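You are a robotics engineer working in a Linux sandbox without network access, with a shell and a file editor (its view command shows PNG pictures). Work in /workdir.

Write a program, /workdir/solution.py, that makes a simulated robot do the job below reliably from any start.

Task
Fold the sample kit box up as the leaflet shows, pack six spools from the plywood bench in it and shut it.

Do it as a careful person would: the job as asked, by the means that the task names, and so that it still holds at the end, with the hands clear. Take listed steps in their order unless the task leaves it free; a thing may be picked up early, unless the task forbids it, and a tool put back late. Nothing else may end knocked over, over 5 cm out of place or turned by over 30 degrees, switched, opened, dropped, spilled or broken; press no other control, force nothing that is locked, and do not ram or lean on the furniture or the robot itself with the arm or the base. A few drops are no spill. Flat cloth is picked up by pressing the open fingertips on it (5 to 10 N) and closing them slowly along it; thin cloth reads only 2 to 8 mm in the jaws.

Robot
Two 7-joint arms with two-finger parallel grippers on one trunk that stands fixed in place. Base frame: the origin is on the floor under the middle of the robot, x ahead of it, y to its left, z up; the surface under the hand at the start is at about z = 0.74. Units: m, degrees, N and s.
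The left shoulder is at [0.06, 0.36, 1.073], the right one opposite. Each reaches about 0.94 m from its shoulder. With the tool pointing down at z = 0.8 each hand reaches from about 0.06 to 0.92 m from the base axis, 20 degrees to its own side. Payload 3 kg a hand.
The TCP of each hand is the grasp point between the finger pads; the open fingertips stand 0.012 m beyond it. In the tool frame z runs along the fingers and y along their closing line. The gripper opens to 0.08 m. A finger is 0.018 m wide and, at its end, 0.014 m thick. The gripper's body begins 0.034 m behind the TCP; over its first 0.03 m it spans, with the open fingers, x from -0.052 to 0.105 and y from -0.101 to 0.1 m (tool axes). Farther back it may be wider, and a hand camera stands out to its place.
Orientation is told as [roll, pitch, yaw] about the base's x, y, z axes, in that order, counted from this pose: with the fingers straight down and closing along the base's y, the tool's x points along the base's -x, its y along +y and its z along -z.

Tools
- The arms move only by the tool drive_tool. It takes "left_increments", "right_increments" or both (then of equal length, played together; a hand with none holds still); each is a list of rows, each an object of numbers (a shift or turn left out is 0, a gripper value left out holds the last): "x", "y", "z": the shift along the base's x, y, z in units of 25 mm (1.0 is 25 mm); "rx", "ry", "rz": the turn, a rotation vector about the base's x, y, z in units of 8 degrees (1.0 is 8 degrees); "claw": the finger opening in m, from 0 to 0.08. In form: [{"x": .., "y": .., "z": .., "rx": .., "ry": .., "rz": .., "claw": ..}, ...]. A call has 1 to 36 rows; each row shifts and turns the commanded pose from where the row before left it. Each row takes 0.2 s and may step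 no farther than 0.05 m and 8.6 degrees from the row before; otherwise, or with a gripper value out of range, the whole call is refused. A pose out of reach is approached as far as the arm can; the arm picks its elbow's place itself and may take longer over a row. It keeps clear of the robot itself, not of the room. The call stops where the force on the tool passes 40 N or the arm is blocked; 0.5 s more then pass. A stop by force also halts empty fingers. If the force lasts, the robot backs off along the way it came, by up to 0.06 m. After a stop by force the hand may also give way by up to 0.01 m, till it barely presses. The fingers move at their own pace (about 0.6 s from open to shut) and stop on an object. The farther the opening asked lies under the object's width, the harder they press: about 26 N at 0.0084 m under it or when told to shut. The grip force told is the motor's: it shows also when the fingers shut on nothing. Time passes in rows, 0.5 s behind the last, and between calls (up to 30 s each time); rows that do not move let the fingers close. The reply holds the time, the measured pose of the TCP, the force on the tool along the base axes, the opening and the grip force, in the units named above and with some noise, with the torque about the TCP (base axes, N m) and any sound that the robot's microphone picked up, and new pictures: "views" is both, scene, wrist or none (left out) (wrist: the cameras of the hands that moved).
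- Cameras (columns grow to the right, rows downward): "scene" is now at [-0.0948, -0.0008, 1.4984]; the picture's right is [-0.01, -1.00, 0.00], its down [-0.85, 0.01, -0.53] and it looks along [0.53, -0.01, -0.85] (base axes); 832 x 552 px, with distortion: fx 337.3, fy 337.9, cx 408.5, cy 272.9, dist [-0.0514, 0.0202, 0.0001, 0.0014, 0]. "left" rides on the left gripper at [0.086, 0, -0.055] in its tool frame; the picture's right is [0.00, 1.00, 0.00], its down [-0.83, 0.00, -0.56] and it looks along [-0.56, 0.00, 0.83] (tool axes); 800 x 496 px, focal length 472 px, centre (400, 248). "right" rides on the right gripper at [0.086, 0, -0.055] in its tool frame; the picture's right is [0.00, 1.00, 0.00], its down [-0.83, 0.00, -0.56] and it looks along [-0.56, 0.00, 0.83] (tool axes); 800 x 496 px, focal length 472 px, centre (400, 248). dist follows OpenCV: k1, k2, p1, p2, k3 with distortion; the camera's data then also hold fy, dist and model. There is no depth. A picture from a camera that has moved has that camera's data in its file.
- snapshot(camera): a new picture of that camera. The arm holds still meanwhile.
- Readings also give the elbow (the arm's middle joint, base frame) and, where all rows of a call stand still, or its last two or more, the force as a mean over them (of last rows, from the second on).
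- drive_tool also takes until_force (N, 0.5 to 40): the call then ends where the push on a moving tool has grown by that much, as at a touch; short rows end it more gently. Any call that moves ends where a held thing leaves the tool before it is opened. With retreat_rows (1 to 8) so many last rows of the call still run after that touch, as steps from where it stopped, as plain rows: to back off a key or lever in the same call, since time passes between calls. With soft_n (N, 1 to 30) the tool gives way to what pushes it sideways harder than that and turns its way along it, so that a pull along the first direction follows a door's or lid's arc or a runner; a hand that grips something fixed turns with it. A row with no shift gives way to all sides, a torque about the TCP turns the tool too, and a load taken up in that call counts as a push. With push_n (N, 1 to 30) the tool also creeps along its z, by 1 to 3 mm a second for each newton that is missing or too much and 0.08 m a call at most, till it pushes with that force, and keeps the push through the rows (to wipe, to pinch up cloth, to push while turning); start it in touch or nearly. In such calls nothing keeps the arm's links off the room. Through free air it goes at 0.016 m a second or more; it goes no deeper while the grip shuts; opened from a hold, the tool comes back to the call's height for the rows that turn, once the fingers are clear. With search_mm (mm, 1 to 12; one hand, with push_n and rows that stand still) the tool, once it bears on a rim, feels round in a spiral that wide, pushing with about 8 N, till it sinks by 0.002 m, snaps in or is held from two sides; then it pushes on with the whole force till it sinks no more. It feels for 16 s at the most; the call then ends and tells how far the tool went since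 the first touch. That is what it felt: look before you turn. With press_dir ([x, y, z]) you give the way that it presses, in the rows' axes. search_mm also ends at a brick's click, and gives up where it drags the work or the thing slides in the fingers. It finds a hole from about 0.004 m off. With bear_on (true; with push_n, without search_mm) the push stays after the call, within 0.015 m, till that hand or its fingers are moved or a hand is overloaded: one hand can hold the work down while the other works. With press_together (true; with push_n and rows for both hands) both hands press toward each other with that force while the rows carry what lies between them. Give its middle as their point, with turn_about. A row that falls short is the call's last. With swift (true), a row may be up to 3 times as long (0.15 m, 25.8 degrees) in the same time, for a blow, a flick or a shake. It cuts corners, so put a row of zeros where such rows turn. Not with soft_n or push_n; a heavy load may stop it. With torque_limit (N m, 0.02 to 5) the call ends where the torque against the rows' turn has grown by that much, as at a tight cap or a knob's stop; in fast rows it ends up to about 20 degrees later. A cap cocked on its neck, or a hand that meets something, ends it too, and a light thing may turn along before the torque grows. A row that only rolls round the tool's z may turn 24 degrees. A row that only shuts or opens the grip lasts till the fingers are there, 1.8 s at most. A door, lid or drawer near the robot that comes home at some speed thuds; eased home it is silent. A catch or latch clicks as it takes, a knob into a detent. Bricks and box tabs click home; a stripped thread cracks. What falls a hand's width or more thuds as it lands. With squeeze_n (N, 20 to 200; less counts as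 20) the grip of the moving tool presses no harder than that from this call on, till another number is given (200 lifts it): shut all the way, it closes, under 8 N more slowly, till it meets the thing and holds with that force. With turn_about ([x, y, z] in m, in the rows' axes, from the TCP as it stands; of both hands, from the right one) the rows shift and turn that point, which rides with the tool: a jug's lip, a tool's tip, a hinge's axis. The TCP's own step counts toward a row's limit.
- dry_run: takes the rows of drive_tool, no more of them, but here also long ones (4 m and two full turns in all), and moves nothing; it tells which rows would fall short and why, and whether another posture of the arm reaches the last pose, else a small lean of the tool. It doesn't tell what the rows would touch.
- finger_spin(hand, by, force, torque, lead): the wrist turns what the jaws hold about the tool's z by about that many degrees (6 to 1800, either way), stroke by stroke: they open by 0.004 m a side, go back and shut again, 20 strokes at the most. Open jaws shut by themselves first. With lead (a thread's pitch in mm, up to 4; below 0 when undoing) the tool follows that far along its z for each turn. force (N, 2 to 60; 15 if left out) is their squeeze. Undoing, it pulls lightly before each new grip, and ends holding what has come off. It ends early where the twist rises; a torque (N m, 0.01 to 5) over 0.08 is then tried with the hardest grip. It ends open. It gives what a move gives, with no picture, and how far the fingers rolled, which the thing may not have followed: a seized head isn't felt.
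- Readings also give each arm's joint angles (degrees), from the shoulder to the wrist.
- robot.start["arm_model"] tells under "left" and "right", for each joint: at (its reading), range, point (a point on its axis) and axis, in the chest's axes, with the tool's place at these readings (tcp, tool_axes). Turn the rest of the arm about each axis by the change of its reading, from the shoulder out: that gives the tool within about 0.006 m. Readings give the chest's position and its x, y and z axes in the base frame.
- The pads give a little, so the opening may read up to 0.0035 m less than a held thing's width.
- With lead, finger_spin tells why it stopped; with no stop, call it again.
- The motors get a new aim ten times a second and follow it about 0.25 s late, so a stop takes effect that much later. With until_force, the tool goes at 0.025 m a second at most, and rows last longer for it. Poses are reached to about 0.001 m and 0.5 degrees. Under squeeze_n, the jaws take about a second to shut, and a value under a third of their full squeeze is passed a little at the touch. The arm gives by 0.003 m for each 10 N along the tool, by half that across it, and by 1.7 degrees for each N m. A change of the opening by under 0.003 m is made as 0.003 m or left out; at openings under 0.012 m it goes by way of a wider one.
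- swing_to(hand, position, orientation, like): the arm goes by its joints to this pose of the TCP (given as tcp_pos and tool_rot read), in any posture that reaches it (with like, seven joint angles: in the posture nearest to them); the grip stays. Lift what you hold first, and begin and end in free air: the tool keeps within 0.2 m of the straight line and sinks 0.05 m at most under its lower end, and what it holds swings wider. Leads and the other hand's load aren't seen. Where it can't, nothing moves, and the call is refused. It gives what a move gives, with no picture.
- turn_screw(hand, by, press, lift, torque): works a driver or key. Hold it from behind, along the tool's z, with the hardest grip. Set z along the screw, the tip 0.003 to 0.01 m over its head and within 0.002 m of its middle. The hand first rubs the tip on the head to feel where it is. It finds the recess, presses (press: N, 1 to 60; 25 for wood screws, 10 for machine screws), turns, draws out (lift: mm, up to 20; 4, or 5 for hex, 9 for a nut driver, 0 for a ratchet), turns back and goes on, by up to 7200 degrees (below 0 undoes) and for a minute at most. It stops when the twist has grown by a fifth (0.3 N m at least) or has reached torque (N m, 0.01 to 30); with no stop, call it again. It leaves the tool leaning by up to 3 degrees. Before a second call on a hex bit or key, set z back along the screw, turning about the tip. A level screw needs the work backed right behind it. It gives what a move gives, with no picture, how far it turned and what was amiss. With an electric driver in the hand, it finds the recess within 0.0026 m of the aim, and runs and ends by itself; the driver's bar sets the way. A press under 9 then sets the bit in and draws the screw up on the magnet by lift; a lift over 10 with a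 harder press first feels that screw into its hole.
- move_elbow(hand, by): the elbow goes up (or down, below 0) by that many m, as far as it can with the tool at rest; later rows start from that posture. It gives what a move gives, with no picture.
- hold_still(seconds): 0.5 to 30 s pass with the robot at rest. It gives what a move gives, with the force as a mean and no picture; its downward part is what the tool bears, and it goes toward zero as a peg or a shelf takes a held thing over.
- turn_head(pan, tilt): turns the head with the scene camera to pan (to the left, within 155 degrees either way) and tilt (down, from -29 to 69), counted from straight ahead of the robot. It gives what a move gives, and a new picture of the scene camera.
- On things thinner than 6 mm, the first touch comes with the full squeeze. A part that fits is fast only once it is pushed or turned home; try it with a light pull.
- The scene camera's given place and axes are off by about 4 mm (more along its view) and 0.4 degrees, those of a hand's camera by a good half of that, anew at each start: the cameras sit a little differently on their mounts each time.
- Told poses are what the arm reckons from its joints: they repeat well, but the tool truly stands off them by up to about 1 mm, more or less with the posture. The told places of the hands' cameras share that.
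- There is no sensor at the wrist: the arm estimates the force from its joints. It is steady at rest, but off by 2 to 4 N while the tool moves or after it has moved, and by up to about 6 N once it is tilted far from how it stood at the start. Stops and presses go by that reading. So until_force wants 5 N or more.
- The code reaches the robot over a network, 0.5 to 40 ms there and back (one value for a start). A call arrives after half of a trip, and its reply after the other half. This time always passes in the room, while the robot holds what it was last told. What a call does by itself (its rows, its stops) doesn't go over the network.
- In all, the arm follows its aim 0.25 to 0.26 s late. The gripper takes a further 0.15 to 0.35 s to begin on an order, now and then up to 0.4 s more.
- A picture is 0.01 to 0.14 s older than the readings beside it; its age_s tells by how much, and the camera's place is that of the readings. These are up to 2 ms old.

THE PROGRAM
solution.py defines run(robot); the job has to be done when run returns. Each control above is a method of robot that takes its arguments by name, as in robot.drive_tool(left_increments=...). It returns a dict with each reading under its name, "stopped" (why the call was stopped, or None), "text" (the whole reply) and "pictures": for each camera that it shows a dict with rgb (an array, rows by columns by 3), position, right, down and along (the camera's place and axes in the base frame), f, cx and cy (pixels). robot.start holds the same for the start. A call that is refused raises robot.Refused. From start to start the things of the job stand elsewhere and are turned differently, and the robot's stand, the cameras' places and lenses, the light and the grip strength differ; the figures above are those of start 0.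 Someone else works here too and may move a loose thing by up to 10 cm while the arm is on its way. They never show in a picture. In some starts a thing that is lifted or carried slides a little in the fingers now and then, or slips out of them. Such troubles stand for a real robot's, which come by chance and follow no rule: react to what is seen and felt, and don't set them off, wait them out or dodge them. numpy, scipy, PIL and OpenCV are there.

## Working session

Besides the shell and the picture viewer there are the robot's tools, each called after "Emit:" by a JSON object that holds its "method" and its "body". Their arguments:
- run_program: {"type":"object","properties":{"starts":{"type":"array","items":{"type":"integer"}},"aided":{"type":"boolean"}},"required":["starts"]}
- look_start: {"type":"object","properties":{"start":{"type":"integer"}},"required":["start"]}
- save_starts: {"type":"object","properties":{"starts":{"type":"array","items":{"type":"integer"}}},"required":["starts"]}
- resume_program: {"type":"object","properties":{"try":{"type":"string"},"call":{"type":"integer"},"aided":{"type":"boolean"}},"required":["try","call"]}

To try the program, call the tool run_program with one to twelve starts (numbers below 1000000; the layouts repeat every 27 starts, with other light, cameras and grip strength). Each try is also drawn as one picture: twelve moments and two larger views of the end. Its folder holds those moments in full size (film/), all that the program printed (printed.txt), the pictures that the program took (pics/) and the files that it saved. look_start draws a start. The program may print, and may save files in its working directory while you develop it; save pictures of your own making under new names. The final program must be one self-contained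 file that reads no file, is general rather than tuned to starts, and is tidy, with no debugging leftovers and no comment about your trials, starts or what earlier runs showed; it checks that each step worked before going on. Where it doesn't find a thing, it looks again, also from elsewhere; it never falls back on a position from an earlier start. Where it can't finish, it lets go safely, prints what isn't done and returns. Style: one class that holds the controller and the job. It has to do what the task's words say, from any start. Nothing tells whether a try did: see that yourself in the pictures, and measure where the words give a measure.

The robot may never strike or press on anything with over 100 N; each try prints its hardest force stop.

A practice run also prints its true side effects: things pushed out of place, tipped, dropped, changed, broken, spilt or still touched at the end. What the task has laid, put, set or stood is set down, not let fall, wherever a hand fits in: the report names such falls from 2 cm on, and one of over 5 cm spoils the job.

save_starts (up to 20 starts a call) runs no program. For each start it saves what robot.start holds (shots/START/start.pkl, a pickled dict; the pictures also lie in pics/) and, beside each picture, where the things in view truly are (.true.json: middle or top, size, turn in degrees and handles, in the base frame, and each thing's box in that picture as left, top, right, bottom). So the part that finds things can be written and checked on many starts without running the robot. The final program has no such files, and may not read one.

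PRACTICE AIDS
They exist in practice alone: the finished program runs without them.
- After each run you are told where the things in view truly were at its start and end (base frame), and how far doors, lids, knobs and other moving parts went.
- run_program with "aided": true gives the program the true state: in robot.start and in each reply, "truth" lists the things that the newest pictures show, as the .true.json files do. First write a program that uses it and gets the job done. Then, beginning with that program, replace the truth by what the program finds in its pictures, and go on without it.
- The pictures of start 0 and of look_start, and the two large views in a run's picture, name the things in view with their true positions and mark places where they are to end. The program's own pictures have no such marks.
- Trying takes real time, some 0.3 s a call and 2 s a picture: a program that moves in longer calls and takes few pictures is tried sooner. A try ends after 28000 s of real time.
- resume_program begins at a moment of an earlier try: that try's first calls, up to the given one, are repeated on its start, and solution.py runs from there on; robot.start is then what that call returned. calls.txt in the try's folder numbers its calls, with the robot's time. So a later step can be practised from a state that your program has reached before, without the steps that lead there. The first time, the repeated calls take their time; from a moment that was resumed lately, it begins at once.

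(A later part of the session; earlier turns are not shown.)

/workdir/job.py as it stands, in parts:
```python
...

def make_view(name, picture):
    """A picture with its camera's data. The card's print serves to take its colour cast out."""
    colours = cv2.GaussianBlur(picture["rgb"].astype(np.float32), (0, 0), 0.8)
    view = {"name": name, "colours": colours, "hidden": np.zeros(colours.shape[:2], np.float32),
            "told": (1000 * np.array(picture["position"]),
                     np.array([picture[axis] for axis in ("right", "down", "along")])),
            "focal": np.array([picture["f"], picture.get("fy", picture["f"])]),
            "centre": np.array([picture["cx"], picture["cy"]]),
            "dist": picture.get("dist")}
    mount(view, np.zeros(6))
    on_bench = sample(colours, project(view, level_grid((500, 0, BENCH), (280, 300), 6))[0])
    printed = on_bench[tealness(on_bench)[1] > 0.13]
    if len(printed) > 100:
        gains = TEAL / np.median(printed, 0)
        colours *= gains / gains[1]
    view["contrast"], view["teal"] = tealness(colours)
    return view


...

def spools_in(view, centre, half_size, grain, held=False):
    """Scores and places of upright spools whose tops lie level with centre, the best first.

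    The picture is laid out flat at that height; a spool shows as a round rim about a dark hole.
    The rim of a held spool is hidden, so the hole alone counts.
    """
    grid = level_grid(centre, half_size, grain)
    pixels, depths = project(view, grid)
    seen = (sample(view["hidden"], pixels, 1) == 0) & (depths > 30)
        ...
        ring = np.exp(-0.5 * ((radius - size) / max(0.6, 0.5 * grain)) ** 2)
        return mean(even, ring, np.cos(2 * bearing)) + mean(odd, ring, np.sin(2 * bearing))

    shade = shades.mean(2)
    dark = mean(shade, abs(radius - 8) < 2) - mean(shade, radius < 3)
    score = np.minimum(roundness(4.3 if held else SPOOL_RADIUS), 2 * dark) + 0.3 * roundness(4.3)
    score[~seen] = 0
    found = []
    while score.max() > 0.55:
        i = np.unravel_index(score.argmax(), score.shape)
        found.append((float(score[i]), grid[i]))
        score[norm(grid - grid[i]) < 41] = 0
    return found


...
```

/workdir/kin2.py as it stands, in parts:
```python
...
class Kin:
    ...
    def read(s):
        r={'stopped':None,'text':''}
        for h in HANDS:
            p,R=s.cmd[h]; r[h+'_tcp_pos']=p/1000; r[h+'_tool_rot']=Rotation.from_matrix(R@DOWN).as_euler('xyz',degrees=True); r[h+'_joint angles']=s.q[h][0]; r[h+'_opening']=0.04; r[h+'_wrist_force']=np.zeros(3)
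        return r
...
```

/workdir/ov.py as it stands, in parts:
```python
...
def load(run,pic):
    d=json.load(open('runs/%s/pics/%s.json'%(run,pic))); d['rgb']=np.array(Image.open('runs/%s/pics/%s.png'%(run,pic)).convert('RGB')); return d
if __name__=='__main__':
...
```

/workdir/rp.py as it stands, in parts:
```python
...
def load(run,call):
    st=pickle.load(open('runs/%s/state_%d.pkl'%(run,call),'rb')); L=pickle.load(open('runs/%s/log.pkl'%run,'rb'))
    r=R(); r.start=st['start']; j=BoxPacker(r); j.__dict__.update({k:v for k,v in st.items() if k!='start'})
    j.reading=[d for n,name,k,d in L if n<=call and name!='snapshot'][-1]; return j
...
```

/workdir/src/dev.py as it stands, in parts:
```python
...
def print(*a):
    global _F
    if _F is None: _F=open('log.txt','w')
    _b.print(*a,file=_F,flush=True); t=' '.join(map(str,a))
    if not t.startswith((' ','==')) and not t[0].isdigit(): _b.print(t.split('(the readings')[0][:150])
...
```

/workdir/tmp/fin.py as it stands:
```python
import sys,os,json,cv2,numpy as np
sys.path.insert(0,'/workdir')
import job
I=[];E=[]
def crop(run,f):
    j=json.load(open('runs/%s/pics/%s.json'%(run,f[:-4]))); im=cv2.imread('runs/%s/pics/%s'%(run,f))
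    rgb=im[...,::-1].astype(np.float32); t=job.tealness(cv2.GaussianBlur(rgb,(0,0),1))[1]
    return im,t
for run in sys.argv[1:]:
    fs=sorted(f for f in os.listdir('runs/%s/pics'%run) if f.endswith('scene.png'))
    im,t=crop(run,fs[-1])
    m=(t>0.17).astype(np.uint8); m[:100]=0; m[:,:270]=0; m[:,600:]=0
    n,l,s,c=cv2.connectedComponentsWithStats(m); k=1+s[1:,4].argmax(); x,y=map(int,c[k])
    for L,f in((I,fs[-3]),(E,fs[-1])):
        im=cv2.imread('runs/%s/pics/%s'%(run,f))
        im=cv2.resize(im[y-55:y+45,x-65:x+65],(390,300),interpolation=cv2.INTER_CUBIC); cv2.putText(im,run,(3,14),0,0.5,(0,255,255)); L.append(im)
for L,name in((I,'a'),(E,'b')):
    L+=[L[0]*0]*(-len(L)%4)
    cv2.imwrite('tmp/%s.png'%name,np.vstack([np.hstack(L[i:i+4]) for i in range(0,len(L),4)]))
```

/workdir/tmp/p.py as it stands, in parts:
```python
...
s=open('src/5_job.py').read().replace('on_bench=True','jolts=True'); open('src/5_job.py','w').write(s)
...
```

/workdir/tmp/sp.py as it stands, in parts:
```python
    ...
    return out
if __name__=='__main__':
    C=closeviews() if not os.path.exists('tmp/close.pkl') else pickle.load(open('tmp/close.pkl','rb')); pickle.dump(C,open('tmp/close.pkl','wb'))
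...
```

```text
truly, parts that move: sample kit box left lid wing turns from 90 (shut) to 0 (open) degrees: 0 at the start, 0 to 162.2 on the way, 93 at the end; sample kit box left back ear turns from 90 (shut) to 0 (open) degrees: 0 at the start, -37.2 to 149.7 on the way, 89.3 at the end; sample kit box lid turns from 90 (shut) to 0 (open) degrees: 0 at the start, -2 to 95 on the way, 95 at the end; sample kit box lid flap turns from 90 (shut) to 0 (open) degrees: 0 at the start, 0 to 115.4 on the way, 84.5 at the end; sample kit box back wall turns from 90 (shut) to 0 (open) degrees: -0 at the start, -2.1 to 90.6 on the way, 87.2 at the end; sample kit box left side turns from 90 (shut) to 0 (open) degrees: 0 at the start, 0 to 148.7 on the way, 89.7 at the end; sample kit box right back ear turns from 90 (shut) to 0 (open) degrees: 0 at the start, -33 to 150.1 on the way, 89.3 at the end; sample kit box right side turns from 90 (shut) to 0 (open) degrees: 0 at the start, 0 to 147.7 on the way, 89.5 at the end
While carrying a spool: stopped in row 6 (left hand): the held thing left the tool; the commanded pose is now the measured one
packing spool 3: the spool has slipped out of the grip
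packing spool 3: a pose was out of reach
packing spool 4: a pose was out of reach
The box is folded, packed and shut.

start 302: the program ran to its end; ended at 818 s after 444 calls; force stops 3, the hardest at 40 N; side effects: none; picture: runs/066_start302/film.png
truly, at the start (base frame, m): sample kit box middle [0.418, 0.0, 0.741], turned -70.0 degrees; spool middle [0.502, -0.192, 0.752], turned 44.0 degrees; sample kit box inside top [0.42, 0.0, 0.743], turned -70.0 degrees; spool middle [0.331, -0.187, 0.752], turned 3.0 degrees; spool middle [0.509, 0.251, 0.752], turned -78.0 degrees; spool middle [0.419, 0.307, 0.752], turned -28.0 degrees; spool middle [0.409, -0.194, 0.752], turned 4.0 degrees; spool middle [0.349, 0.224, 0.752], turned -112.0 degrees; sample kit box right back ear middle [0.545, -0.077, 0.741], turned to 0.0 degrees (shut 90.0, open 0.0); sample kit box right side middle [0.458, -0.109, 0.741], turned to 0.0 degrees (shut 90.0, open 0.0); sample kit box right lid wing middle [0.627, -0.037, 0.741], turned to 0.0 degrees (shut 90.0, open 0.0); sample kit box right front ear middle [0.368, -0.141, 0.741], turned to -0.0 degrees (shut 90.0, open 0.0); sample kit box back wall middle [0.506, 0.031, 0.741], turned to -0.0 degrees (shut 90.0, open 0.0); sample kit box left lid wing middle [0.556, 0.162, 0.741], turned to 0.0 degrees (shut 90.0, open 0.0); sample kit box lid middle [0.589, 0.061, 0.741], turned to 0.0 degrees (shut 90.0, open 0.0); sample kit box front wall middle [0.331, -0.032, 0.741], turned to -0.0 degrees (shut 90.0, open 0.0)
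truly, at the end (base frame, m): sample kit box inside top [0.385, -0.009, 0.743], turned -51.0 degrees; sample kit box left back ear middle [0.393, 0.087, 0.763], turned to 89.4 degrees (shut 90.0, open 0.0); sample kit box right side middle [0.443, -0.084, 0.763], turned to 89.5 degrees (shut 90.0, open 0.0); sample kit box right front ear middle [0.373, -0.106, 0.763], turned to 89.5 degrees (shut 90.0, open 0.0); sample kit box right lid wing middle [0.442, -0.076, 0.766], turned to 95.2 degrees (shut 90.0, open 0.0); sample kit box back wall middle [0.44, 0.035, 0.763], turned to 88.2 degrees (shut 90.0, open 0.0); sample kit box left lid wing middle [0.331, 0.062, 0.765], turned to 92.0 degrees (shut 90.0, open 0.0); sample kit box left side middle [0.325, 0.063, 0.763], turned to 90.3 degrees (shut 90.0, open 0.0); sample kit box wall top middle [0.33, -0.053, 0.785], turned to 85.5 degrees (shut 90.0, open 0.0); sample kit box lid middle [0.389, -0.006, 0.782], turned to 94.1 degrees (shut 90.0, open 0.0); sample kit box inner wall middle [0.333, -0.051, 0.764], turned to 93.5 degrees (shut 90.0, open 0.0); sample kit box front wall middle [0.328, -0.056, 0.763], turned to 89.3 degrees (shut 90.0, open 0.0); sample kit box lid flap middle [0.337, -0.048, 0.762], turned to 85.6 degrees (shut 90.0, open 0.0)
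truly, parts that move: sample kit box right back ear turns from 90 (shut) to 0 (open) degrees: 0 at the start, -12.9 to 149.3 on the way, 89.4 at the end; sample kit box right side turns from 90 (shut) to 0 (open) degrees: 0 at the start, 0 to 146.6 on the way, 89.5 at the end; sample kit box right lid wing turns from 90 (shut) to 0 (open) degrees: 0 at the start, 0 to 172 on the way, 95.2 at the end; sample kit box right front ear turns from 90 (shut) to 0 (open) degrees: -0 at the start, -27.9 to 149.8 on the way, 89.5 at the end; sample kit box back wall turns from 90 (shut) to 0 (open) degrees: -0 at the start, -0.6 to 90.6 on the way, 88.2 at the end; sample kit box left lid wing turns from 90 (shut) to 0 (open) degrees: 0 at the start, -0.2 to 172 on the way, 92 at the end; sample kit box lid turns from 90 (shut) to 0 (open) degrees: 0 at the start, -0.5 to 94.1 on the way, 94.1 at the end; sample kit box front wall turns from 90 (shut) to 0 (open) degrees: -0 at the start, -0 to 90.9 on the way, 89.3 at the end
folding the lid's left wing: stopped in row 2 (right hand): the force on the tool passed its limit at 40 N (the readings are from after the stop); the commanded pose is now the measured one
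The box is folded, packed and shut.

start 303: the program ran to its end; ended at 914 s after 504 calls; force stops 5, the hardest at 40 N; side effects: none; picture: runs/066_start303/film.png
truly, at the start (base frame, m): sample kit box middle [0.375, 0.012, 0.741], turned -75.0 degrees; spool middle [0.268, 0.187, 0.752], turned -70.0 degrees; sample kit box inside top [0.376, 0.012, 0.743], turned -75.0 degrees; spool middle [0.361, 0.208, 0.752], turned -94.0 degrees; spool middle [0.519, -0.243, 0.752], turned 64.0 degrees; spool middle [0.441, -0.331, 0.752], turned 44.0 degrees; spool middle [0.443, 0.193, 0.752], turned -44.0 degrees; spool middle [0.265, -0.224, 0.752], turned -49.0 degrees; sample kit box left lid wing middle [0.525, 0.161, 0.741], turned to 0.0 degrees (shut 90.0, open 0.0); sample kit box right back ear middle [0.494, -0.076, 0.741], turned to 0.0 degrees (shut 90.0, open 0.0); sample kit box right side middle [0.405, -0.1, 0.741], turned to 0.0 degrees (shut 90.0, open 0.0); sample kit box lid middle [0.55, 0.058, 0.741], turned to 0.0 degrees (shut 90.0, open 0.0); sample kit box lid flap middle [0.631, 0.08, 0.741], turned to 0.0 degrees (shut 90.0, open 0.0); sample kit box left back ear middle [0.435, 0.147, 0.741], turned to 0.0 degrees (shut 90.0, open 0.0); sample kit box back wall middle [0.465, 0.036, 0.741], turned to -0.0 degrees (shut 90.0, open 0.0); sample kit box right lid wing middle [0.58, -0.043, 0.741], turned to 0.0 degrees (shut 90.0, open 0.0)
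truly, at the end (base frame, m): sample kit box middle [0.385, 0.017, 0.741], turned -79.0 degrees; sample kit box inside top [0.387, 0.017, 0.743], turned -79.0 degrees; sample kit box right side middle [0.404, -0.076, 0.763], turned to 89.6 degrees (shut 90.0, open 0.0); sample kit box left back ear middle [0.439, 0.099, 0.763], turned to 89.4 degrees (shut 90.0, open 0.0); sample kit box right lid wing middle [0.407, -0.067, 0.766], turned to 99.7 degrees (shut 90.0, open 0.0); sample kit box left lid wing middle [0.373, 0.105, 0.765], turned to 90.5 degrees (shut 90.0, open 0.0); sample kit box left side middle [0.367, 0.109, 0.763], turned to 89.6 degrees (shut 90.0, open 0.0); sample kit box back wall middle [0.457, 0.031, 0.763], turned to 87.2 degrees (shut 90.0, open 0.0); sample kit box lid middle [0.392, 0.018, 0.782], turned to 95.1 degrees (shut 90.0, open 0.0); sample kit box wall top middle [0.318, 0.003, 0.785], turned to 84.1 degrees (shut 90.0, open 0.0); sample kit box inner wall middle [0.322, 0.004, 0.764], turned to 94.9 degrees (shut 90.0, open 0.0); sample kit box lid flap middle [0.326, 0.005, 0.762], turned to 84.5 degrees (shut 90.0, open 0.0); sample kit box front wall middle [0.315, 0.003, 0.763], turned to 89.3 degrees (shut 90.0, open 0.0); box leaflet middle [0.789, -0.03, 0.873], turned -90.0 degrees
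truly, parts that move: sample kit box left lid wing turns from 90 (shut) to 0 (open) degrees: 0 at the start, -0.2 to 167 on the way, 90.5 at the end; sample kit box right back ear turns from 90 (shut) to 0 (open) degrees: 0 at the start, -38.4 to 149.2 on the way, 89.3 at the end; sample kit box right side turns from 90 (shut) to 0 (open) degrees: 0 at the start, 0 to 148.9 on the way, 89.6 at the end; sample kit box lid turns from 90 (shut) to 0 (open) degrees: 0 at the start, -1.1 to 95.1 on the way, 95.1 at the end; sample kit box lid flap turns from 90 (shut) to 0 (open) degrees: 0 at the start, 0 to 113.7 on the way, 84.5 at the end; sample kit box left back ear turns from 90 (shut) to 0 (open) degrees: 0 at the start, -12.9 to 150.1 on the way, 89.4 at the end; sample kit box back wall turns from 90 (shut) to 0 (open) degrees: -0 at the start, -1.2 to 90.6 on the way, 87.2 at the end; sample kit box right lid wing turns from 90 (shut) to 0 (open) degrees: 0 at the start, 0 to 171 on the way, 99.7 at the end
packing spool 1: the spool is not where it was
packing spool 1: the spool is not where it was
packing spool 2: the spool is not where it was
The box is folded, packed and shut.

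start 304: the program ran to its end; ended at 755 s after 411 calls; force stops 0; side effects: none; picture: runs/066_start304/film.png
truly, at the start (base frame, m): sample kit box middle [0.576, 0.013, 0.741], turned -85.0 degrees; spool middle [0.598, -0.302, 0.752], turned 30.0 degrees; sample kit box inside top [0.578, 0.013, 0.743], turned -85.0 degrees; spool middle [0.505, -0.229, 0.752], turned -19.0 degrees; spool middle [0.631, -0.2, 0.752], turned 38.0 degrees; spool middle [0.501, 0.255, 0.752], turned -96.0 degrees; spool middle [0.667, 0.229, 0.752], turned -35.0 degrees; spool middle [0.643, 0.309, 0.752], turned -46.0 degrees; sample kit box right front ear middle [0.49, -0.11, 0.741], turned to -0.0 degrees (shut 90.0, open 0.0); sample kit box left side middle [0.566, 0.128, 0.741], turned to 0.0 degrees (shut 90.0, open 0.0); sample kit box left back ear middle [0.659, 0.135, 0.741], turned to 0.0 degrees (shut 90.0, open 0.0); sample kit box right side middle [0.585, -0.103, 0.741], turned to 0.0 degrees (shut 90.0, open 0.0); sample kit box left front ear middle [0.471, 0.12, 0.741], turned to -0.0 degrees (shut 90.0, open 0.0); sample kit box left lid wing middle [0.751, 0.133, 0.741], turned to 0.0 degrees (shut 90.0, open 0.0); sample kit box right back ear middle [0.678, -0.095, 0.741], turned to 0.0 degrees (shut 90.0, open 0.0); sample kit box front wall middle [0.483, 0.005, 0.741], turned to -0.0 degrees (shut 90.0, open 0.0)
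truly, at the end (base frame, m): sample kit box middle [0.574, 0.02, 0.741], turned -90.0 degrees; sample kit box left side middle [0.573, 0.114, 0.763], turned to 89.8 degrees (shut 90.0, open 0.0); sample kit box right side middle [0.575, -0.074, 0.763], turned to 89.6 degrees (shut 90.0, open 0.0); sample kit box right lid wing middle [0.58, -0.07, 0.765], turned to 88.6 degrees (shut 90.0, open 0.0); sample kit box left lid wing middle [0.578, 0.107, 0.765], turned to 96.7 degrees (shut 90.0, open 0.0); sample kit box lid middle [0.581, 0.02, 0.782], turned to 95.3 degrees (shut 90.0, open 0.0); sample kit box wall top middle [0.505, 0.019, 0.785], turned to 88.0 degrees (shut 90.0, open 0.0); sample kit box inner wall middle [0.509, 0.019, 0.764], turned to 91.1 degrees (shut 90.0, open 0.0); sample kit box lid flap middle [0.514, 0.019, 0.761], turned to 84.2 degrees (shut 90.0, open 0.0); sample kit box back wall middle [0.647, 0.02, 0.763], turned to 87.2 degrees (shut 90.0, open 0.0); sample kit box front wall middle [0.502, 0.019, 0.763], turned to 89.3 degrees (shut 90.0, open 0.0)
truly, parts that move: sample kit box right front ear turns from 90 (shut) to 0 (open) degrees: -0 at the start, -27.9 to 150 on the way, 89.5 at the end; sample kit box left side turns from 90 (shut) to 0 (open) degrees: 0 at the start, 0 to 146 on the way, 89.8 at the end; sample kit box left back ear turns from 90 (shut) to 0 (open) degrees: 0 at the start, -12.5 to 150.5 on the way, 89.3 at the end; sample kit box right side turns from 90 (shut) to 0 (open) degrees: 0 at the start, 0 to 146.4 on the way, 89.6 at the end; sample kit box left front ear turns from 90 (shut) to 0 (open) degrees: -0 at the start, -27.8 to 150.1 on the way, 89.5 at the end; sample kit box left lid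 wing turns from 90 (shut) to 0 (open) degrees: 0 at the start, 0 to 166 on the way, 96.7 at the end; sample kit box right back ear turns from 90 (shut) to 0 (open) degrees: 0 at the start, -12.8 to 150 on the way, 89.4 at the end; sample kit box front wall turns from 90 (shut) to 0 (open) degrees: -0 at the start, -0 to 90.9 on the way, 89.3 at the end
The box is folded, packed and shut.

start 305: the program ran to its end; ended at 773 s after 428 calls; force stops 0; side effects: none; picture: runs/066_start305/film.png
truly, at the start (base frame, m): sample kit box middle [0.466, -0.116, 0.741], turned -97.0 degrees; spool middle [0.432, -0.277, 0.752], turned 12.0 degrees; sample kit box inside top [0.467, -0.117, 0.743], turned -97.0 degrees; spool middle [0.558, 0.121, 0.752], turned -32.0 degrees; spool middle [0.525, -0.395, 0.752], turned 46.0 degrees; spool middle [0.611, 0.196, 0.752], turned -104.0 degrees; spool middle [0.516, -0.3, 0.752], turned 41.0 degrees; spool middle [0.332, 0.14, 0.752], turned -60.0 degrees; sample kit box right side middle [0.451, -0.231, 0.741], turned to 0.0 degrees (shut 90.0, open 0.0); sample kit box right front ear middle [0.356, -0.219, 0.741], turned to -0.0 degrees (shut 90.0, open 0.0); sample kit box right back ear middle [0.543, -0.243, 0.741], turned to 0.0 degrees (shut 90.0, open 0.0); sample kit box left side middle [0.48, -0.002, 0.741], turned to 0.0 degrees (shut 90.0, open 0.0); sample kit box left back ear middle [0.572, -0.014, 0.741], turned to 0.0 degrees (shut 90.0, open 0.0); sample kit box right lid wing middle [0.634, -0.245, 0.741], turned to 0.0 degrees (shut 90.0, open 0.0); sample kit box front wall middle [0.373, -0.104, 0.741], turned to -0.0 degrees (shut 90.0, open 0.0); sample kit box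 wall top middle [0.348, -0.101, 0.741], turned to -0.0 degrees (shut 90.0, open 0.0)
truly, at the end (base frame, m): sample kit box middle [0.468, -0.12, 0.741], turned -97.0 degrees; sample kit box inside top [0.47, -0.12, 0.743], turned -97.0 degrees; sample kit box left side middle [0.48, -0.026, 0.763], turned to 89.6 degrees (shut 90.0, open 0.0); sample kit box right side middle [0.456, -0.213, 0.763], turned to 89.8 degrees (shut 90.0, open 0.0); sample kit box right lid wing middle [0.462, -0.207, 0.766], turned to 95.6 degrees (shut 90.0, open 0.0); sample kit box left lid wing middle [0.484, -0.032, 0.766], turned to 93.5 degrees (shut 90.0, open 0.0); sample kit box wall top middle [0.4, -0.111, 0.785], turned to 89.6 degrees (shut 90.0, open 0.0); sample kit box lid middle [0.475, -0.12, 0.782], turned to 95.0 degrees (shut 90.0, open 0.0); sample kit box inner wall middle [0.404, -0.111, 0.763], turned to 89.4 degrees (shut 90.0, open 0.0); sample kit box back wall middle [0.54, -0.129, 0.763], turned to 87.2 degrees (shut 90.0, open 0.0); sample kit box lid flap middle [0.408, -0.112, 0.762], turned to 84.5 degrees (shut 90.0, open 0.0); sample kit box front wall middle [0.397, -0.11, 0.763], turned to 89.3 degrees (shut 90.0, open 0.0)
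truly, parts that move: sample kit box right side turns from 90 (shut) to 0 (open) degrees: 0 at the start, 0 to 149.5 on the way, 89.8 at the end; sample kit box right front ear turns from 90 (shut) to 0 (open) degrees: -0 at the start, -40.6 to 149.6 on the way, 89.5 at the end; sample kit box right back ear turns from 90 (shut) to 0 (open) degrees: 0 at the start, -19 to 149 on the way, 89.3 at the end; sample kit box left side turns from 90 (shut) to 0 (open) degrees: 0 at the start, 0 to 146.4 on the way, 89.6 at the end; sample kit box left back ear turns from 90 (shut) to 0 (open) degrees: 0 at the start, -12.8 to 150.2 on the way, 89.3 at the end; sample kit box right lid wing turns from 90 (shut) to 0 (open) degrees: 0 at the start, -0.4 to 164.3 on the way, 95.6 at the end; sample kit box front wall turns from 90 (shut) to 0 (open) degrees: -0 at the start, -0 to 91 on the way, 89.3 at the end; sample kit box wall top turns from 90 (shut) to 0 (open) degrees: -0 at the start, -0.1 to 98.1 on the way, 89.6 at the end
The box is folded, packed and shut.

start 306: the program ran to its end; ended at 807 s after 448 calls; force stops 1, the hardest at 40 N; side effects: none; picture: runs/066_start306/film.png
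truly, at the start (base frame, m): sample kit box middle [0.446, -0.106, 0.741], turned -87.0 degrees; spool middle [0.459, -0.312, 0.752], turned 70.0 degrees; sample kit box inside top [0.448, -0.105, 0.743], turned -87.0 degrees; spool middle [0.385, 0.148, 0.752], turned -99.0 degrees; spool middle [0.352, -0.283, 0.752], turned -38.0 degrees; spool middle [0.339, -0.371, 0.752], turned 16.0 degrees; spool middle [0.309, 0.127, 0.752], turned -68.0 degrees; spool middle [0.507, 0.129, 0.752], turned -32.0 degrees; sample kit box left lid wing middle [0.624, 0.009, 0.741], turned to 0.0 degrees (shut 90.0, open 0.0); sample kit box left back ear middle [0.533, 0.014, 0.741], turned to 0.0 degrees (shut 90.0, open 0.0); sample kit box left side middle [0.44, 0.01, 0.741], turned to 0.0 degrees (shut 90.0, open 0.0); sample kit box lid middle [0.627, -0.097, 0.741], turned to 0.0 degrees (shut 90.0, open 0.0); sample kit box right back ear middle [0.544, -0.216, 0.741], turned to 0.0 degrees (shut 90.0, open 0.0); box leaflet middle [0.83, -0.073, 0.873], turned -91.0 degrees; sample kit box back wall middle [0.539, -0.101, 0.741], turned to -0.0 degrees (shut 90.0, open 0.0); sample kit box lid flap middle [0.71, -0.093, 0.741], turned to 0.0 degrees (shut 90.0, open 0.0)
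truly, at the end (base frame, m): sample kit box middle [0.445, -0.11, 0.741], turned -86.0 degrees; sample kit box inside top [0.447, -0.109, 0.743], turned -86.0 degrees; sample kit box right side middle [0.452, -0.203, 0.763], turned to 89.7 degrees (shut 90.0, open 0.0); sample kit box left side middle [0.438, -0.016, 0.763], turned to 89.7 degrees (shut 90.0, open 0.0); sample kit box right lid wing middle [0.457, -0.197, 0.765], turned to 95.8 degrees (shut 90.0, open 0.0); sample kit box left lid wing middle [0.444, -0.021, 0.765], turned to 94.1 degrees (shut 90.0, open 0.0); sample kit box lid middle [0.452, -0.109, 0.781], turned to 95.3 degrees (shut 90.0, open 0.0); sample kit box wall top middle [0.377, -0.115, 0.785], turned to 89.7 degrees (shut 90.0, open 0.0); sample kit box back wall middle [0.518, -0.104, 0.763], turned to 87.3 degrees (shut 90.0, open 0.0); sample kit box inner wall middle [0.381, -0.114, 0.763], turned to 89.3 degrees (shut 90.0, open 0.0); sample kit box lid flap middle [0.385, -0.114, 0.761], turned to 84.2 degrees (shut 90.0, open 0.0); sample kit box front wall middle [0.374, -0.115, 0.763], turned to 89.3 degrees (shut 90.0, open 0.0); box leaflet middle [0.832, -0.073, 0.873], turned -91.0 degrees
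truly, parts that move: sample kit box left lid wing turns from 90 (shut) to 0 (open) degrees: 0 at the start, -0.3 to 167.5 on the way, 94.1 at the end; sample kit box left back ear turns from 90 (shut) to 0 (open) degrees: 0 at the start, -12.8 to 149.4 on the way, 89.3 at the end; sample kit box left side turns from 90 (shut) to 0 (open) degrees: 0 at the start, 0 to 146.5 on the way, 89.7 at the end; sample kit box lid turns from 90 (shut) to 0 (open) degrees: 0 at the start, -1.5 to 95.3 on the way, 95.3 at the end; sample kit box right back ear turns from 90 (shut) to 0 (open) degrees: 0 at the start, -22.6 to 148.9 on the way, 89.3 at the end; sample kit box back wall turns from 90 (shut) to 0 (open) degrees: -0 at the start, -0.5 to 90.6 on the way, 87.3 at the end; sample kit box lid flap turns from 90 (shut) to 0 (open) degrees: 0 at the start, 0 to 111.2 on the way, 84.2 at the end; sample kit box right lid wing turns from 90 (shut) to 0 (open) degrees: 0 at the start, 0 to 165.1 on the way, 95.8 at the end
The box is folded, packed and shut.

start 307: the program ran to its end; ended at 784 s after 438 calls; force stops 0; side effects: none; picture: runs/066_start307/film.png
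truly, at the start (base frame, m): sample kit box middle [0.421, -0.043, 0.741], turned -98.0 degrees; spool middle [0.414, -0.298, 0.752], turned 62.0 degrees; sample kit box inside top [0.423, -0.043, 0.743], turned -98.0 degrees; spool middle [0.343, 0.151, 0.752], turned -67.0 degrees; spool middle [0.285, -0.249, 0.752], turned -32.0 degrees; spool middle [0.453, 0.137, 0.752], turned -75.0 degrees; spool middle [0.348, -0.398, 0.752], turned 5.0 degrees; spool middle [0.44, 0.22, 0.752], turned -93.0 degrees; sample kit box left side middle [0.438, 0.072, 0.741], turned to 0.0 degrees (shut 90.0, open 0.0); sample kit box left back ear middle [0.53, 0.058, 0.741], turned to 0.0 degrees (shut 90.0, open 0.0); sample kit box back wall middle [0.514, -0.056, 0.741], turned to -0.0 degrees (shut 90.0, open 0.0); sample kit box left front ear middle [0.344, 0.085, 0.741], turned to -0.0 degrees (shut 90.0, open 0.0); sample kit box left lid wing middle [0.619, 0.035, 0.741], turned to 0.0 degrees (shut 90.0, open 0.0); sample kit box front wall middle [0.329, -0.029, 0.741], turned to -0.0 degrees (shut 90.0, open 0.0); sample kit box lid middle [0.601, -0.069, 0.741], turned to 0.0 degrees (shut 90.0, open 0.0); sample kit box wall top middle [0.304, -0.025, 0.741], turned to -0.0 degrees (shut 90.0, open 0.0)
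truly, at the end (base frame, m): sample kit box middle [0.412, -0.047, 0.741], turned -98.0 degrees; sample kit box inside top [0.413, -0.047, 0.743], turned -98.0 degrees; sample kit box left side middle [0.424, 0.046, 0.763], turned to 89.7 degrees (shut 90.0, open 0.0); sample kit box left lid wing middle [0.428, 0.041, 0.765], turned to 92.7 degrees (shut 90.0, open 0.0); sample kit box right side middle [0.399, -0.14, 0.763], turned to 89.8 degrees (shut 90.0, open 0.0); sample kit box right lid wing middle [0.405, -0.134, 0.765], turned to 96.2 degrees (shut 90.0, open 0.0); sample kit box right back ear middle [0.47, -0.125, 0.763], turned to 89.3 degrees (shut 90.0, open 0.0); sample kit box lid middle [0.419, -0.048, 0.781], turned to 95.5 degrees (shut 90.0, open 0.0); sample kit box back wall middle [0.484, -0.056, 0.763], turned to 87.3 degrees (shut 90.0, open 0.0); sample kit box wall top middle [0.344, -0.038, 0.784], turned to 92.1 degrees (shut 90.0, open 0.0); sample kit box inner wall middle [0.348, -0.038, 0.763], turned to 87.0 degrees (shut 90.0, open 0.0); sample kit box lid flap middle [0.352, -0.039, 0.761], turned to 84.0 degrees (shut 90.0, open 0.0); sample kit box front wall middle [0.34, -0.037, 0.763], turned to 89.3 degrees (shut 90.0, open 0.0)
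truly, parts that move: sample kit box left side turns from 90 (shut) to 0 (open) degrees: 0 at the start, 0 to 148.6 on the way, 89.7 at the end; sample kit box left back ear turns from 90 (shut) to 0 (open) degrees: 0 at the start, -37 to 149.3 on the way, 89.3 at the end; sample kit box back wall turns from 90 (shut) to 0 (open) degrees: -0 at the start, -0.8 to 90.6 on the way, 87.3 at the end; sample kit box left front ear turns from 90 (shut) to 0 (open) degrees: -0 at the start, -37 to 149.9 on the way, 89.5 at the end; sample kit box left lid wing turns from 90 (shut) to 0 (open) degrees: 0 at the start, 0 to 166 on the way, 92.7 at the end; sample kit box front wall turns from 90 (shut) to 0 (open) degrees: -0 at the start, -0 to 90.9 on the way, 89.3 at the end; sample kit box lid turns from 90 (shut) to 0 (open) degrees: 0 at the start, -0.3 to 95.5 on the way, 95.5 at the end; sample kit box wall top turns from 90 (shut) to 0 (open) degrees: -0 at the start, -0 to 97.9 on the way, 92.1 at the end
The box is folded, packed and shut.
```

```bash
cd /workdir; mkdir -p tmp/good066; cp -r src solution.py job.py tmp/good066/; python3 tmp/fin.py $(ls runs | grep ^066); python3 - <<'EOF'
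import cv2,numpy as np
a,b=cv2.imread('/workdir/tmp/a.png'),cv2.imread('/workdir/tmp/b.png')
cv2.imwrite('/workdir/tmp/c.png',cv2.resize(np.vstack([a,b]),None,fx=0.72,fy=0.72,interpolation=cv2.INTER_AREA))
EOF
for r in 239 302 303; do echo $r; ls runs/066_start$r/pics | grep -E "png" | sed 's/.png//;s/_scene/S/;s/_left/l/;s/_right/r/' | awk '$1+0>190' | tr '\n' ' '; echo; done
```

```text
239
191S 192l 193r 200S 201l 202r 223S 224l 225r 229S 230l 231r 244S 245l 246r 257S 258l 259r 268S 269l 270r 275S 276l 277r 290S 291l 292r 300S 301l 302r 320S 321l 322r 330S 331l 332r 350S 351l 352r 356S 357l 358r 379S 380l 381r 388S 389l 390r 406S 407l 408r 412S 413l 414r 432S 433l 434r 438l 443l 451S 452l 453r 458l 469S 470l 471r 478l 483l 491S 492l 493r 500r 505r 513S 514l 515r 522l 527l 535S 536l 537r 541r 546r 557S 558l 559r 561S 562l 563r 567S 568l 569r 578S 579l 580r 584S 585l 586r 595S 596l 597r 601S 602l 603r 611S 612l 613r 617S 618l 619r 627S 628l 629r 633r 638r 646S 647l 648r 652S 653l 654r 673S 674l 675r 
302
201S 202l 203r 207S 208l 209r 222S 223l 224r 235S 236l 237r 254S 255l 256r 261S 262l 263r 286S 287l 288r 295S 296l 297r 316S 317l 318r 322r 327r 336S 337l 338r 345r 350r 362S 363l 364r 368l 373l 382S 383l 384r 386S 387l 388r 391S 392l 393r 401r 406r 415S 416l 417r 421l 426l 435S 436l 437r 441l 446l 454S 455l 456r 461S 462l 463r 484S 485l 486r 
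303
206S 207l 208r 214S 215l 216r 229S 230l 231r 235S 236l 237r 253S 254l 255r 263S 264l 265r 291S 292l 293r 300S 301l 302r 321S 322l 323r 330S 331l 332r 351S 352l 353r 358r 364S 365l 366r 371r 377S 378l 379r 384l 389l 398S 399l 400r 405r 411S 412l 413r 417l 422l 430S 431l 432r 439r 444r 453S 454l 455r 459r 464r 472S 473l 474r 478l 483l 491S 492l 493r 497r 502r 510S 511l 512r 516S 517l 518r 540S 541l 542r 
```

View /workdir/tmp/c.png

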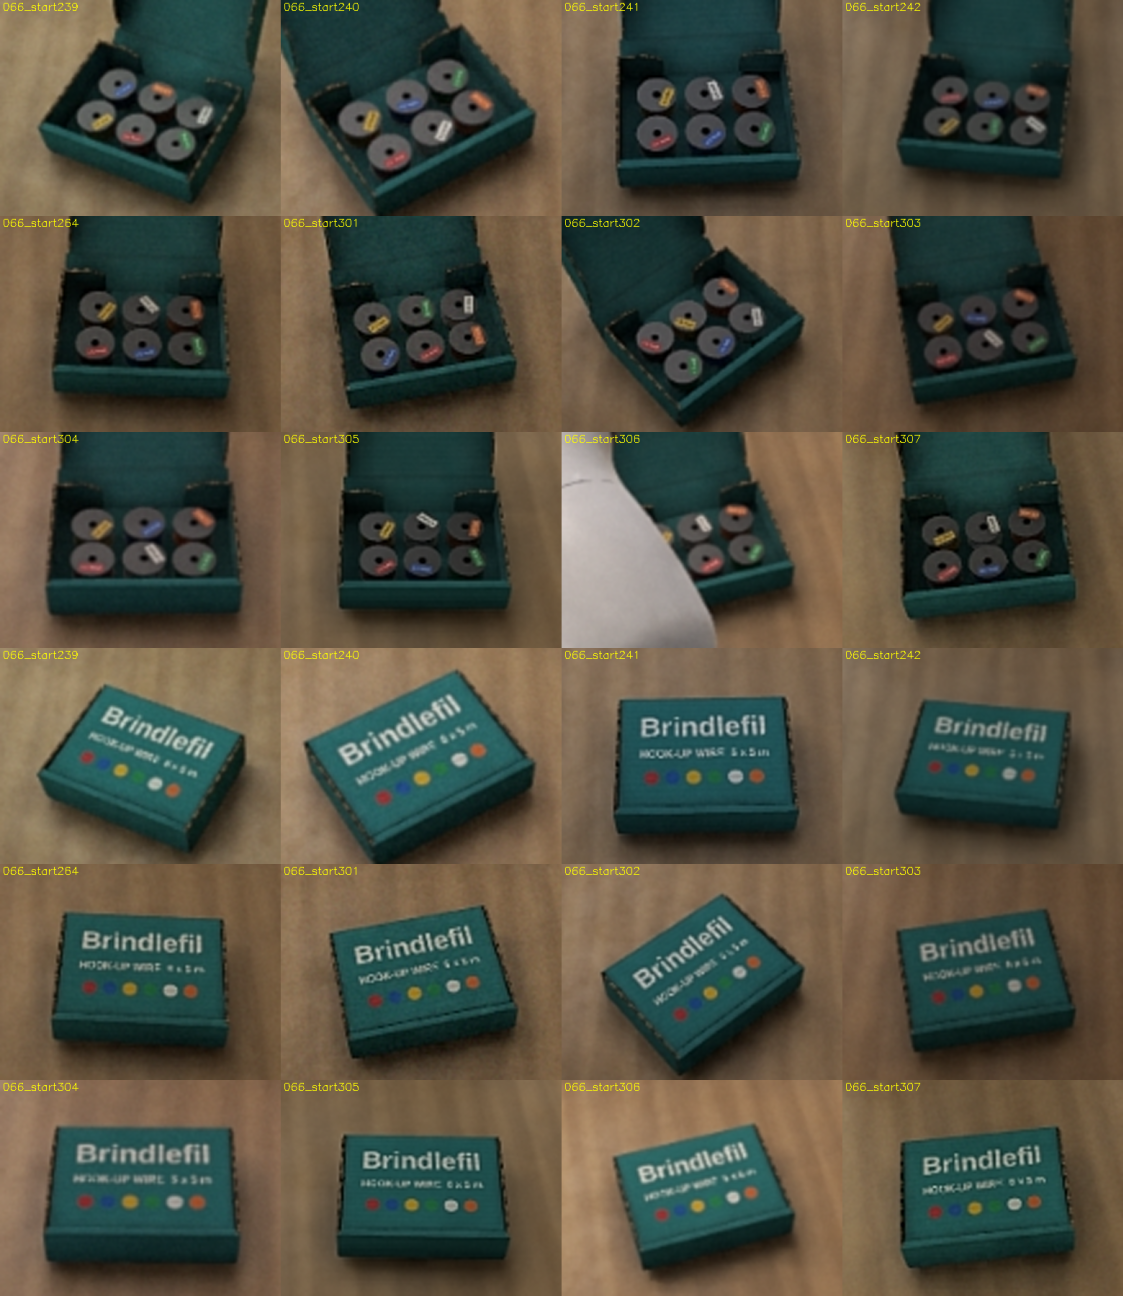

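```bash
cd /workdir; python3 - <<'EOF'
import cv2,numpy as np,os
fs=sorted(f for f in os.listdir('runs/066_start306/pics') if f.endswith('right.png'))
items=[('239',f+'_scene') for f in ('223','244','268','290','320','350','379','406','432','557','578','627')]+[('303','358_right'),('303','371_right'),('303','405_right'),('306',fs[-3][:-4])]
I=[]
for r,f in items:
    im=cv2.imread('runs/066_start%s/pics/%s.png'%(r,f))
    if 'scene' in f: im=im[130:380,220:620]
    im=cv2.resize(im,(384,240),interpolation=cv2.INTER_AREA); cv2.putText(im,r+' '+f,(3,14),0,0.5,(0,255,255)); I.append(im)
cv2.imwrite('tmp/a.png',np.vstack([np.hstack(I[i:i+4]) for i in range(0,len(I),4)]))
EOF
```

```text
(no output)
```

View /workdir/tmp/a.png

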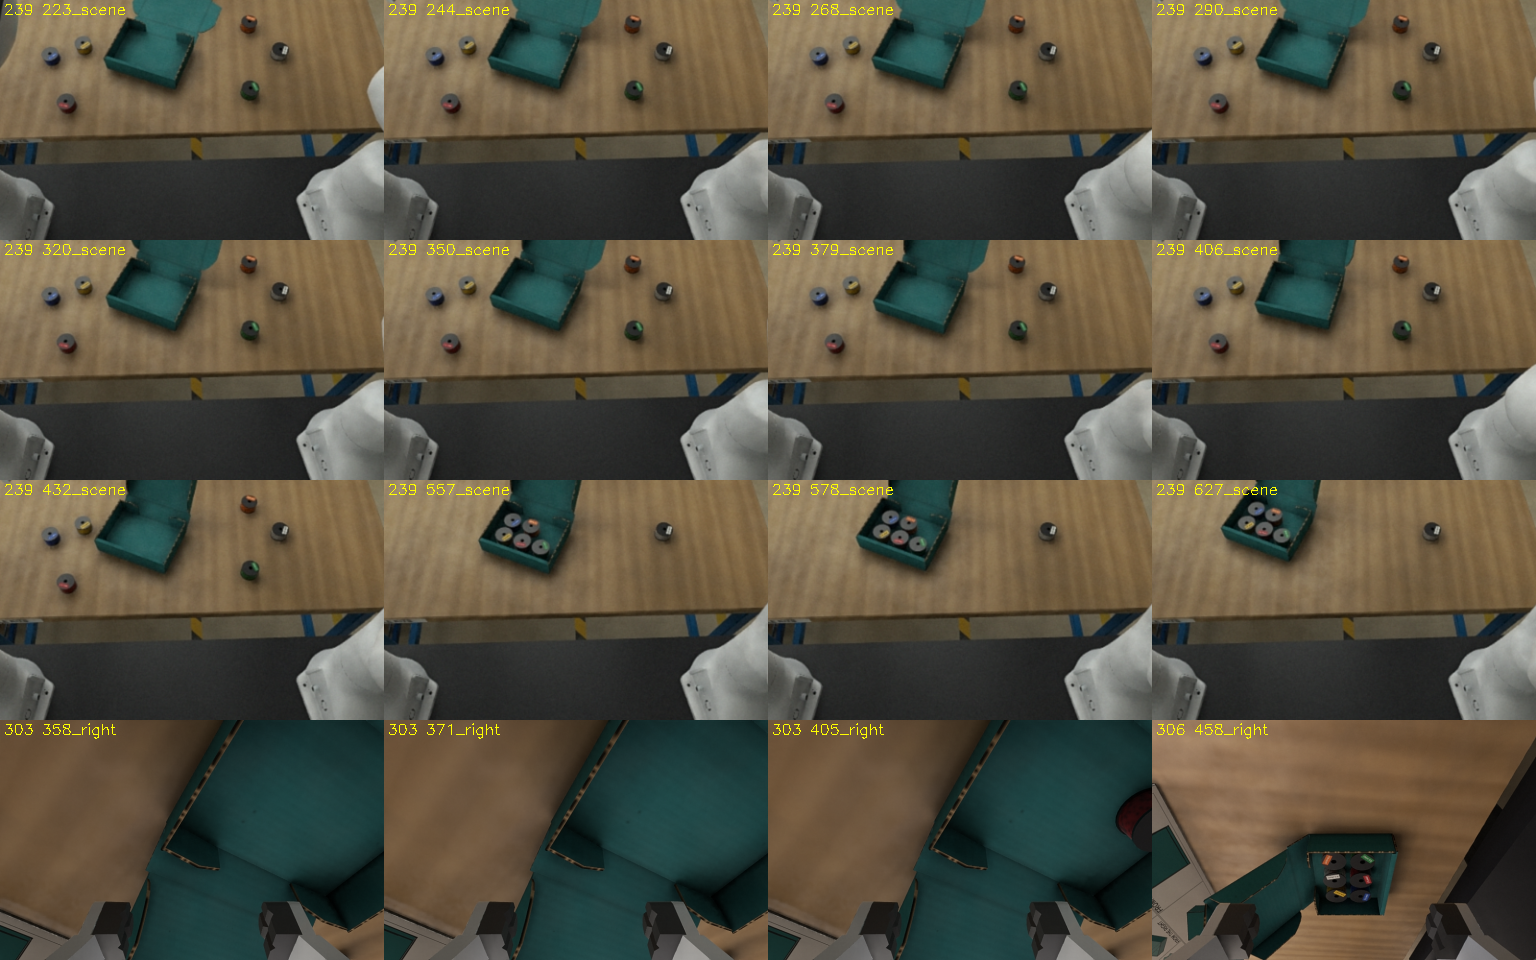

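```bash
cd /workdir
cat pv.py | head -40; cat > tmp/sc.py <<'EOF'
import sys,os,json,cv2,numpy as np,re
sys.path.insert(0,'/workdir')
import job
np.set_printoptions(suppress=True,precision=0,linewidth=200)
src=open('/workdir/job.py').read().replace('score.max() > 0.55','score.max() > 0.35'); J={}; exec(src,J)
def view(run,f):
    j=json.load(open('runs/%s/pics/%s.json'%(run,f))); j=j.get('camera',j) if isinstance(j.get('camera'),dict) else j
    j['rgb']=cv2.imread('runs/%s/pics/%s.png'%(run,f))[...,::-1].copy()
    return J['make_view'](f.split('_')[1],j)
if __name__=='__main__':
    run=sys.argv[1]; c=np.array([float(sys.argv[2]),float(sys.argv[3]),764.])
    for n in map(int,sys.argv[4:]):
        for k,cam in enumerate(('scene','left','right')):
            v=view(run,'%03d_%s'%(n+k,cam))
            print(n,cam,' '.join('%.2f(%d,%d)'%(s,*p[:2]) for s,p in J['spools_in'](v,c,(300,480),2)[:9]))
EOF
python3 tmp/sc.py 066_start239 480 60 432 557 561 567 627; python3 tmp/sc.py 066_start303 400 15 351 364 398
```

```text
"pictures of a run by call number"
import os,pickle,json,cv2,numpy as np
def pics(run):
    L=pickle.load(open('runs/%s/log.pkl'%run,'rb')); F=sorted((f for f in os.listdir('runs/%s/pics'%run) if f.endswith('.png') and not f.startswith('000')),key=lambda f:int(f.split('_')[0]))
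    S=[(n,k['camera'],d) for n,name,k,d in L if name=='snapshot']
    return {n:('runs/%s/pics/%s'%(run,f),c,d) for (n,c,d),f in zip(S,F)},len(S),len(F)
def picture(f):
    j=json.load(open(f[:-4]+'.json')); return j,cv2.imread(f)[...,::-1]
432 scene 0.97(454,-282) 0.95(318,264) 0.95(338,-190) 0.88(462,320) 0.86(548,-212) 0.85(494,238) 0.45(444,176) 0.41(534,130) 0.37(458,218)
432 left 1.13(314,262) 1.09(490,236) 0.93(454,-278) 0.90(458,320) 0.87(338,-188)
432 right 1.02(458,314) 0.98(490,232) 0.83(550,-214) 0.37(450,258)
557 scene 1.23(430,88) 1.23(452,136) 1.20(408,42) 1.19(476,66) 1.11(496,114) 0.96(454,-282) 0.37(534,130)
557 left 1.03(472,64) 0.99(492,112) 0.96(426,86) 0.95(404,38) 0.94(446,134) 0.93(454,-278)
557 right 1.21(492,114) 1.15(472,66) 1.14(446,136) 1.07(404,40) 1.03(426,88)
561 scene 1.23(430,88) 1.22(452,136) 1.22(408,42) 1.19(476,66) 1.08(496,114) 0.97(454,-282) 0.49(534,130)
561 left 1.03(472,64) 1.00(492,112) 0.96(404,38) 0.96(426,86) 0.93(454,-278) 0.93(446,134)
561 right 1.21(492,116) 1.16(472,66) 1.11(446,136) 1.07(426,88) 1.04(404,40)
567 scene 1.23(430,88) 1.15(408,40) 1.15(476,66) 0.97(454,-282) 0.46(738,-414) 0.37(468,206)
567 left 1.02(474,64) 0.98(426,86) 0.98(406,38) 0.56(448,134) 0.37(290,16)
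567 right 0.84(452,-282) 0.39(470,64)
627 scene 1.23(492,206) 1.21(448,110) 1.20(516,134) 1.12(468,158) 1.09(538,182) 0.97(454,-282)
627 left 1.05(534,180) 1.02(464,154) 1.01(512,130) 0.99(486,202) 0.94(442,106) 0.64(454,-278)
627 right 1.23(534,182) 1.19(486,204) 1.18(510,134) 1.12(464,156) 0.98(442,110)
351 scene 1.05(270,189) 1.02(364,209) 1.00(266,-225) 0.97(502,255) 0.94(442,-333) 0.81(522,-245) 0.56(454,-51)
351 left 1.12(362,205) 1.10(498,251) 1.00(520,-243) 0.94(268,185) 0.90(442,-329) 0.39(444,-287)
351 right 1.16(262,-227) 1.10(356,205) 1.03(262,185) 0.38(516,-243)
364 scene 1.04(270,189) 1.02(364,209) 1.02(266,-225) 0.97(502,255) 0.93(442,-333) 0.83(522,-245) 0.54(456,-51)
364 left 1.11(498,251) 1.10(362,207) 1.02(268,185) 1.01(520,-243) 0.93(442,-329)
364 right 1.14(262,-227) 1.09(356,203) 1.04(262,183) 0.45(516,-245)
398 scene 1.12(358,63) 1.02(364,209) 0.99(266,-225) 0.96(502,255) 0.94(442,-333) 0.79(522,-245) 0.55(456,-51)
398 left 1.11(362,205) 1.06(498,251) 1.05(354,57) 0.99(520,-243) 0.92(442,-329)
398 right 1.14(262,-227) 1.09(356,203) 1.07(346,63) 0.49(516,-245)
```

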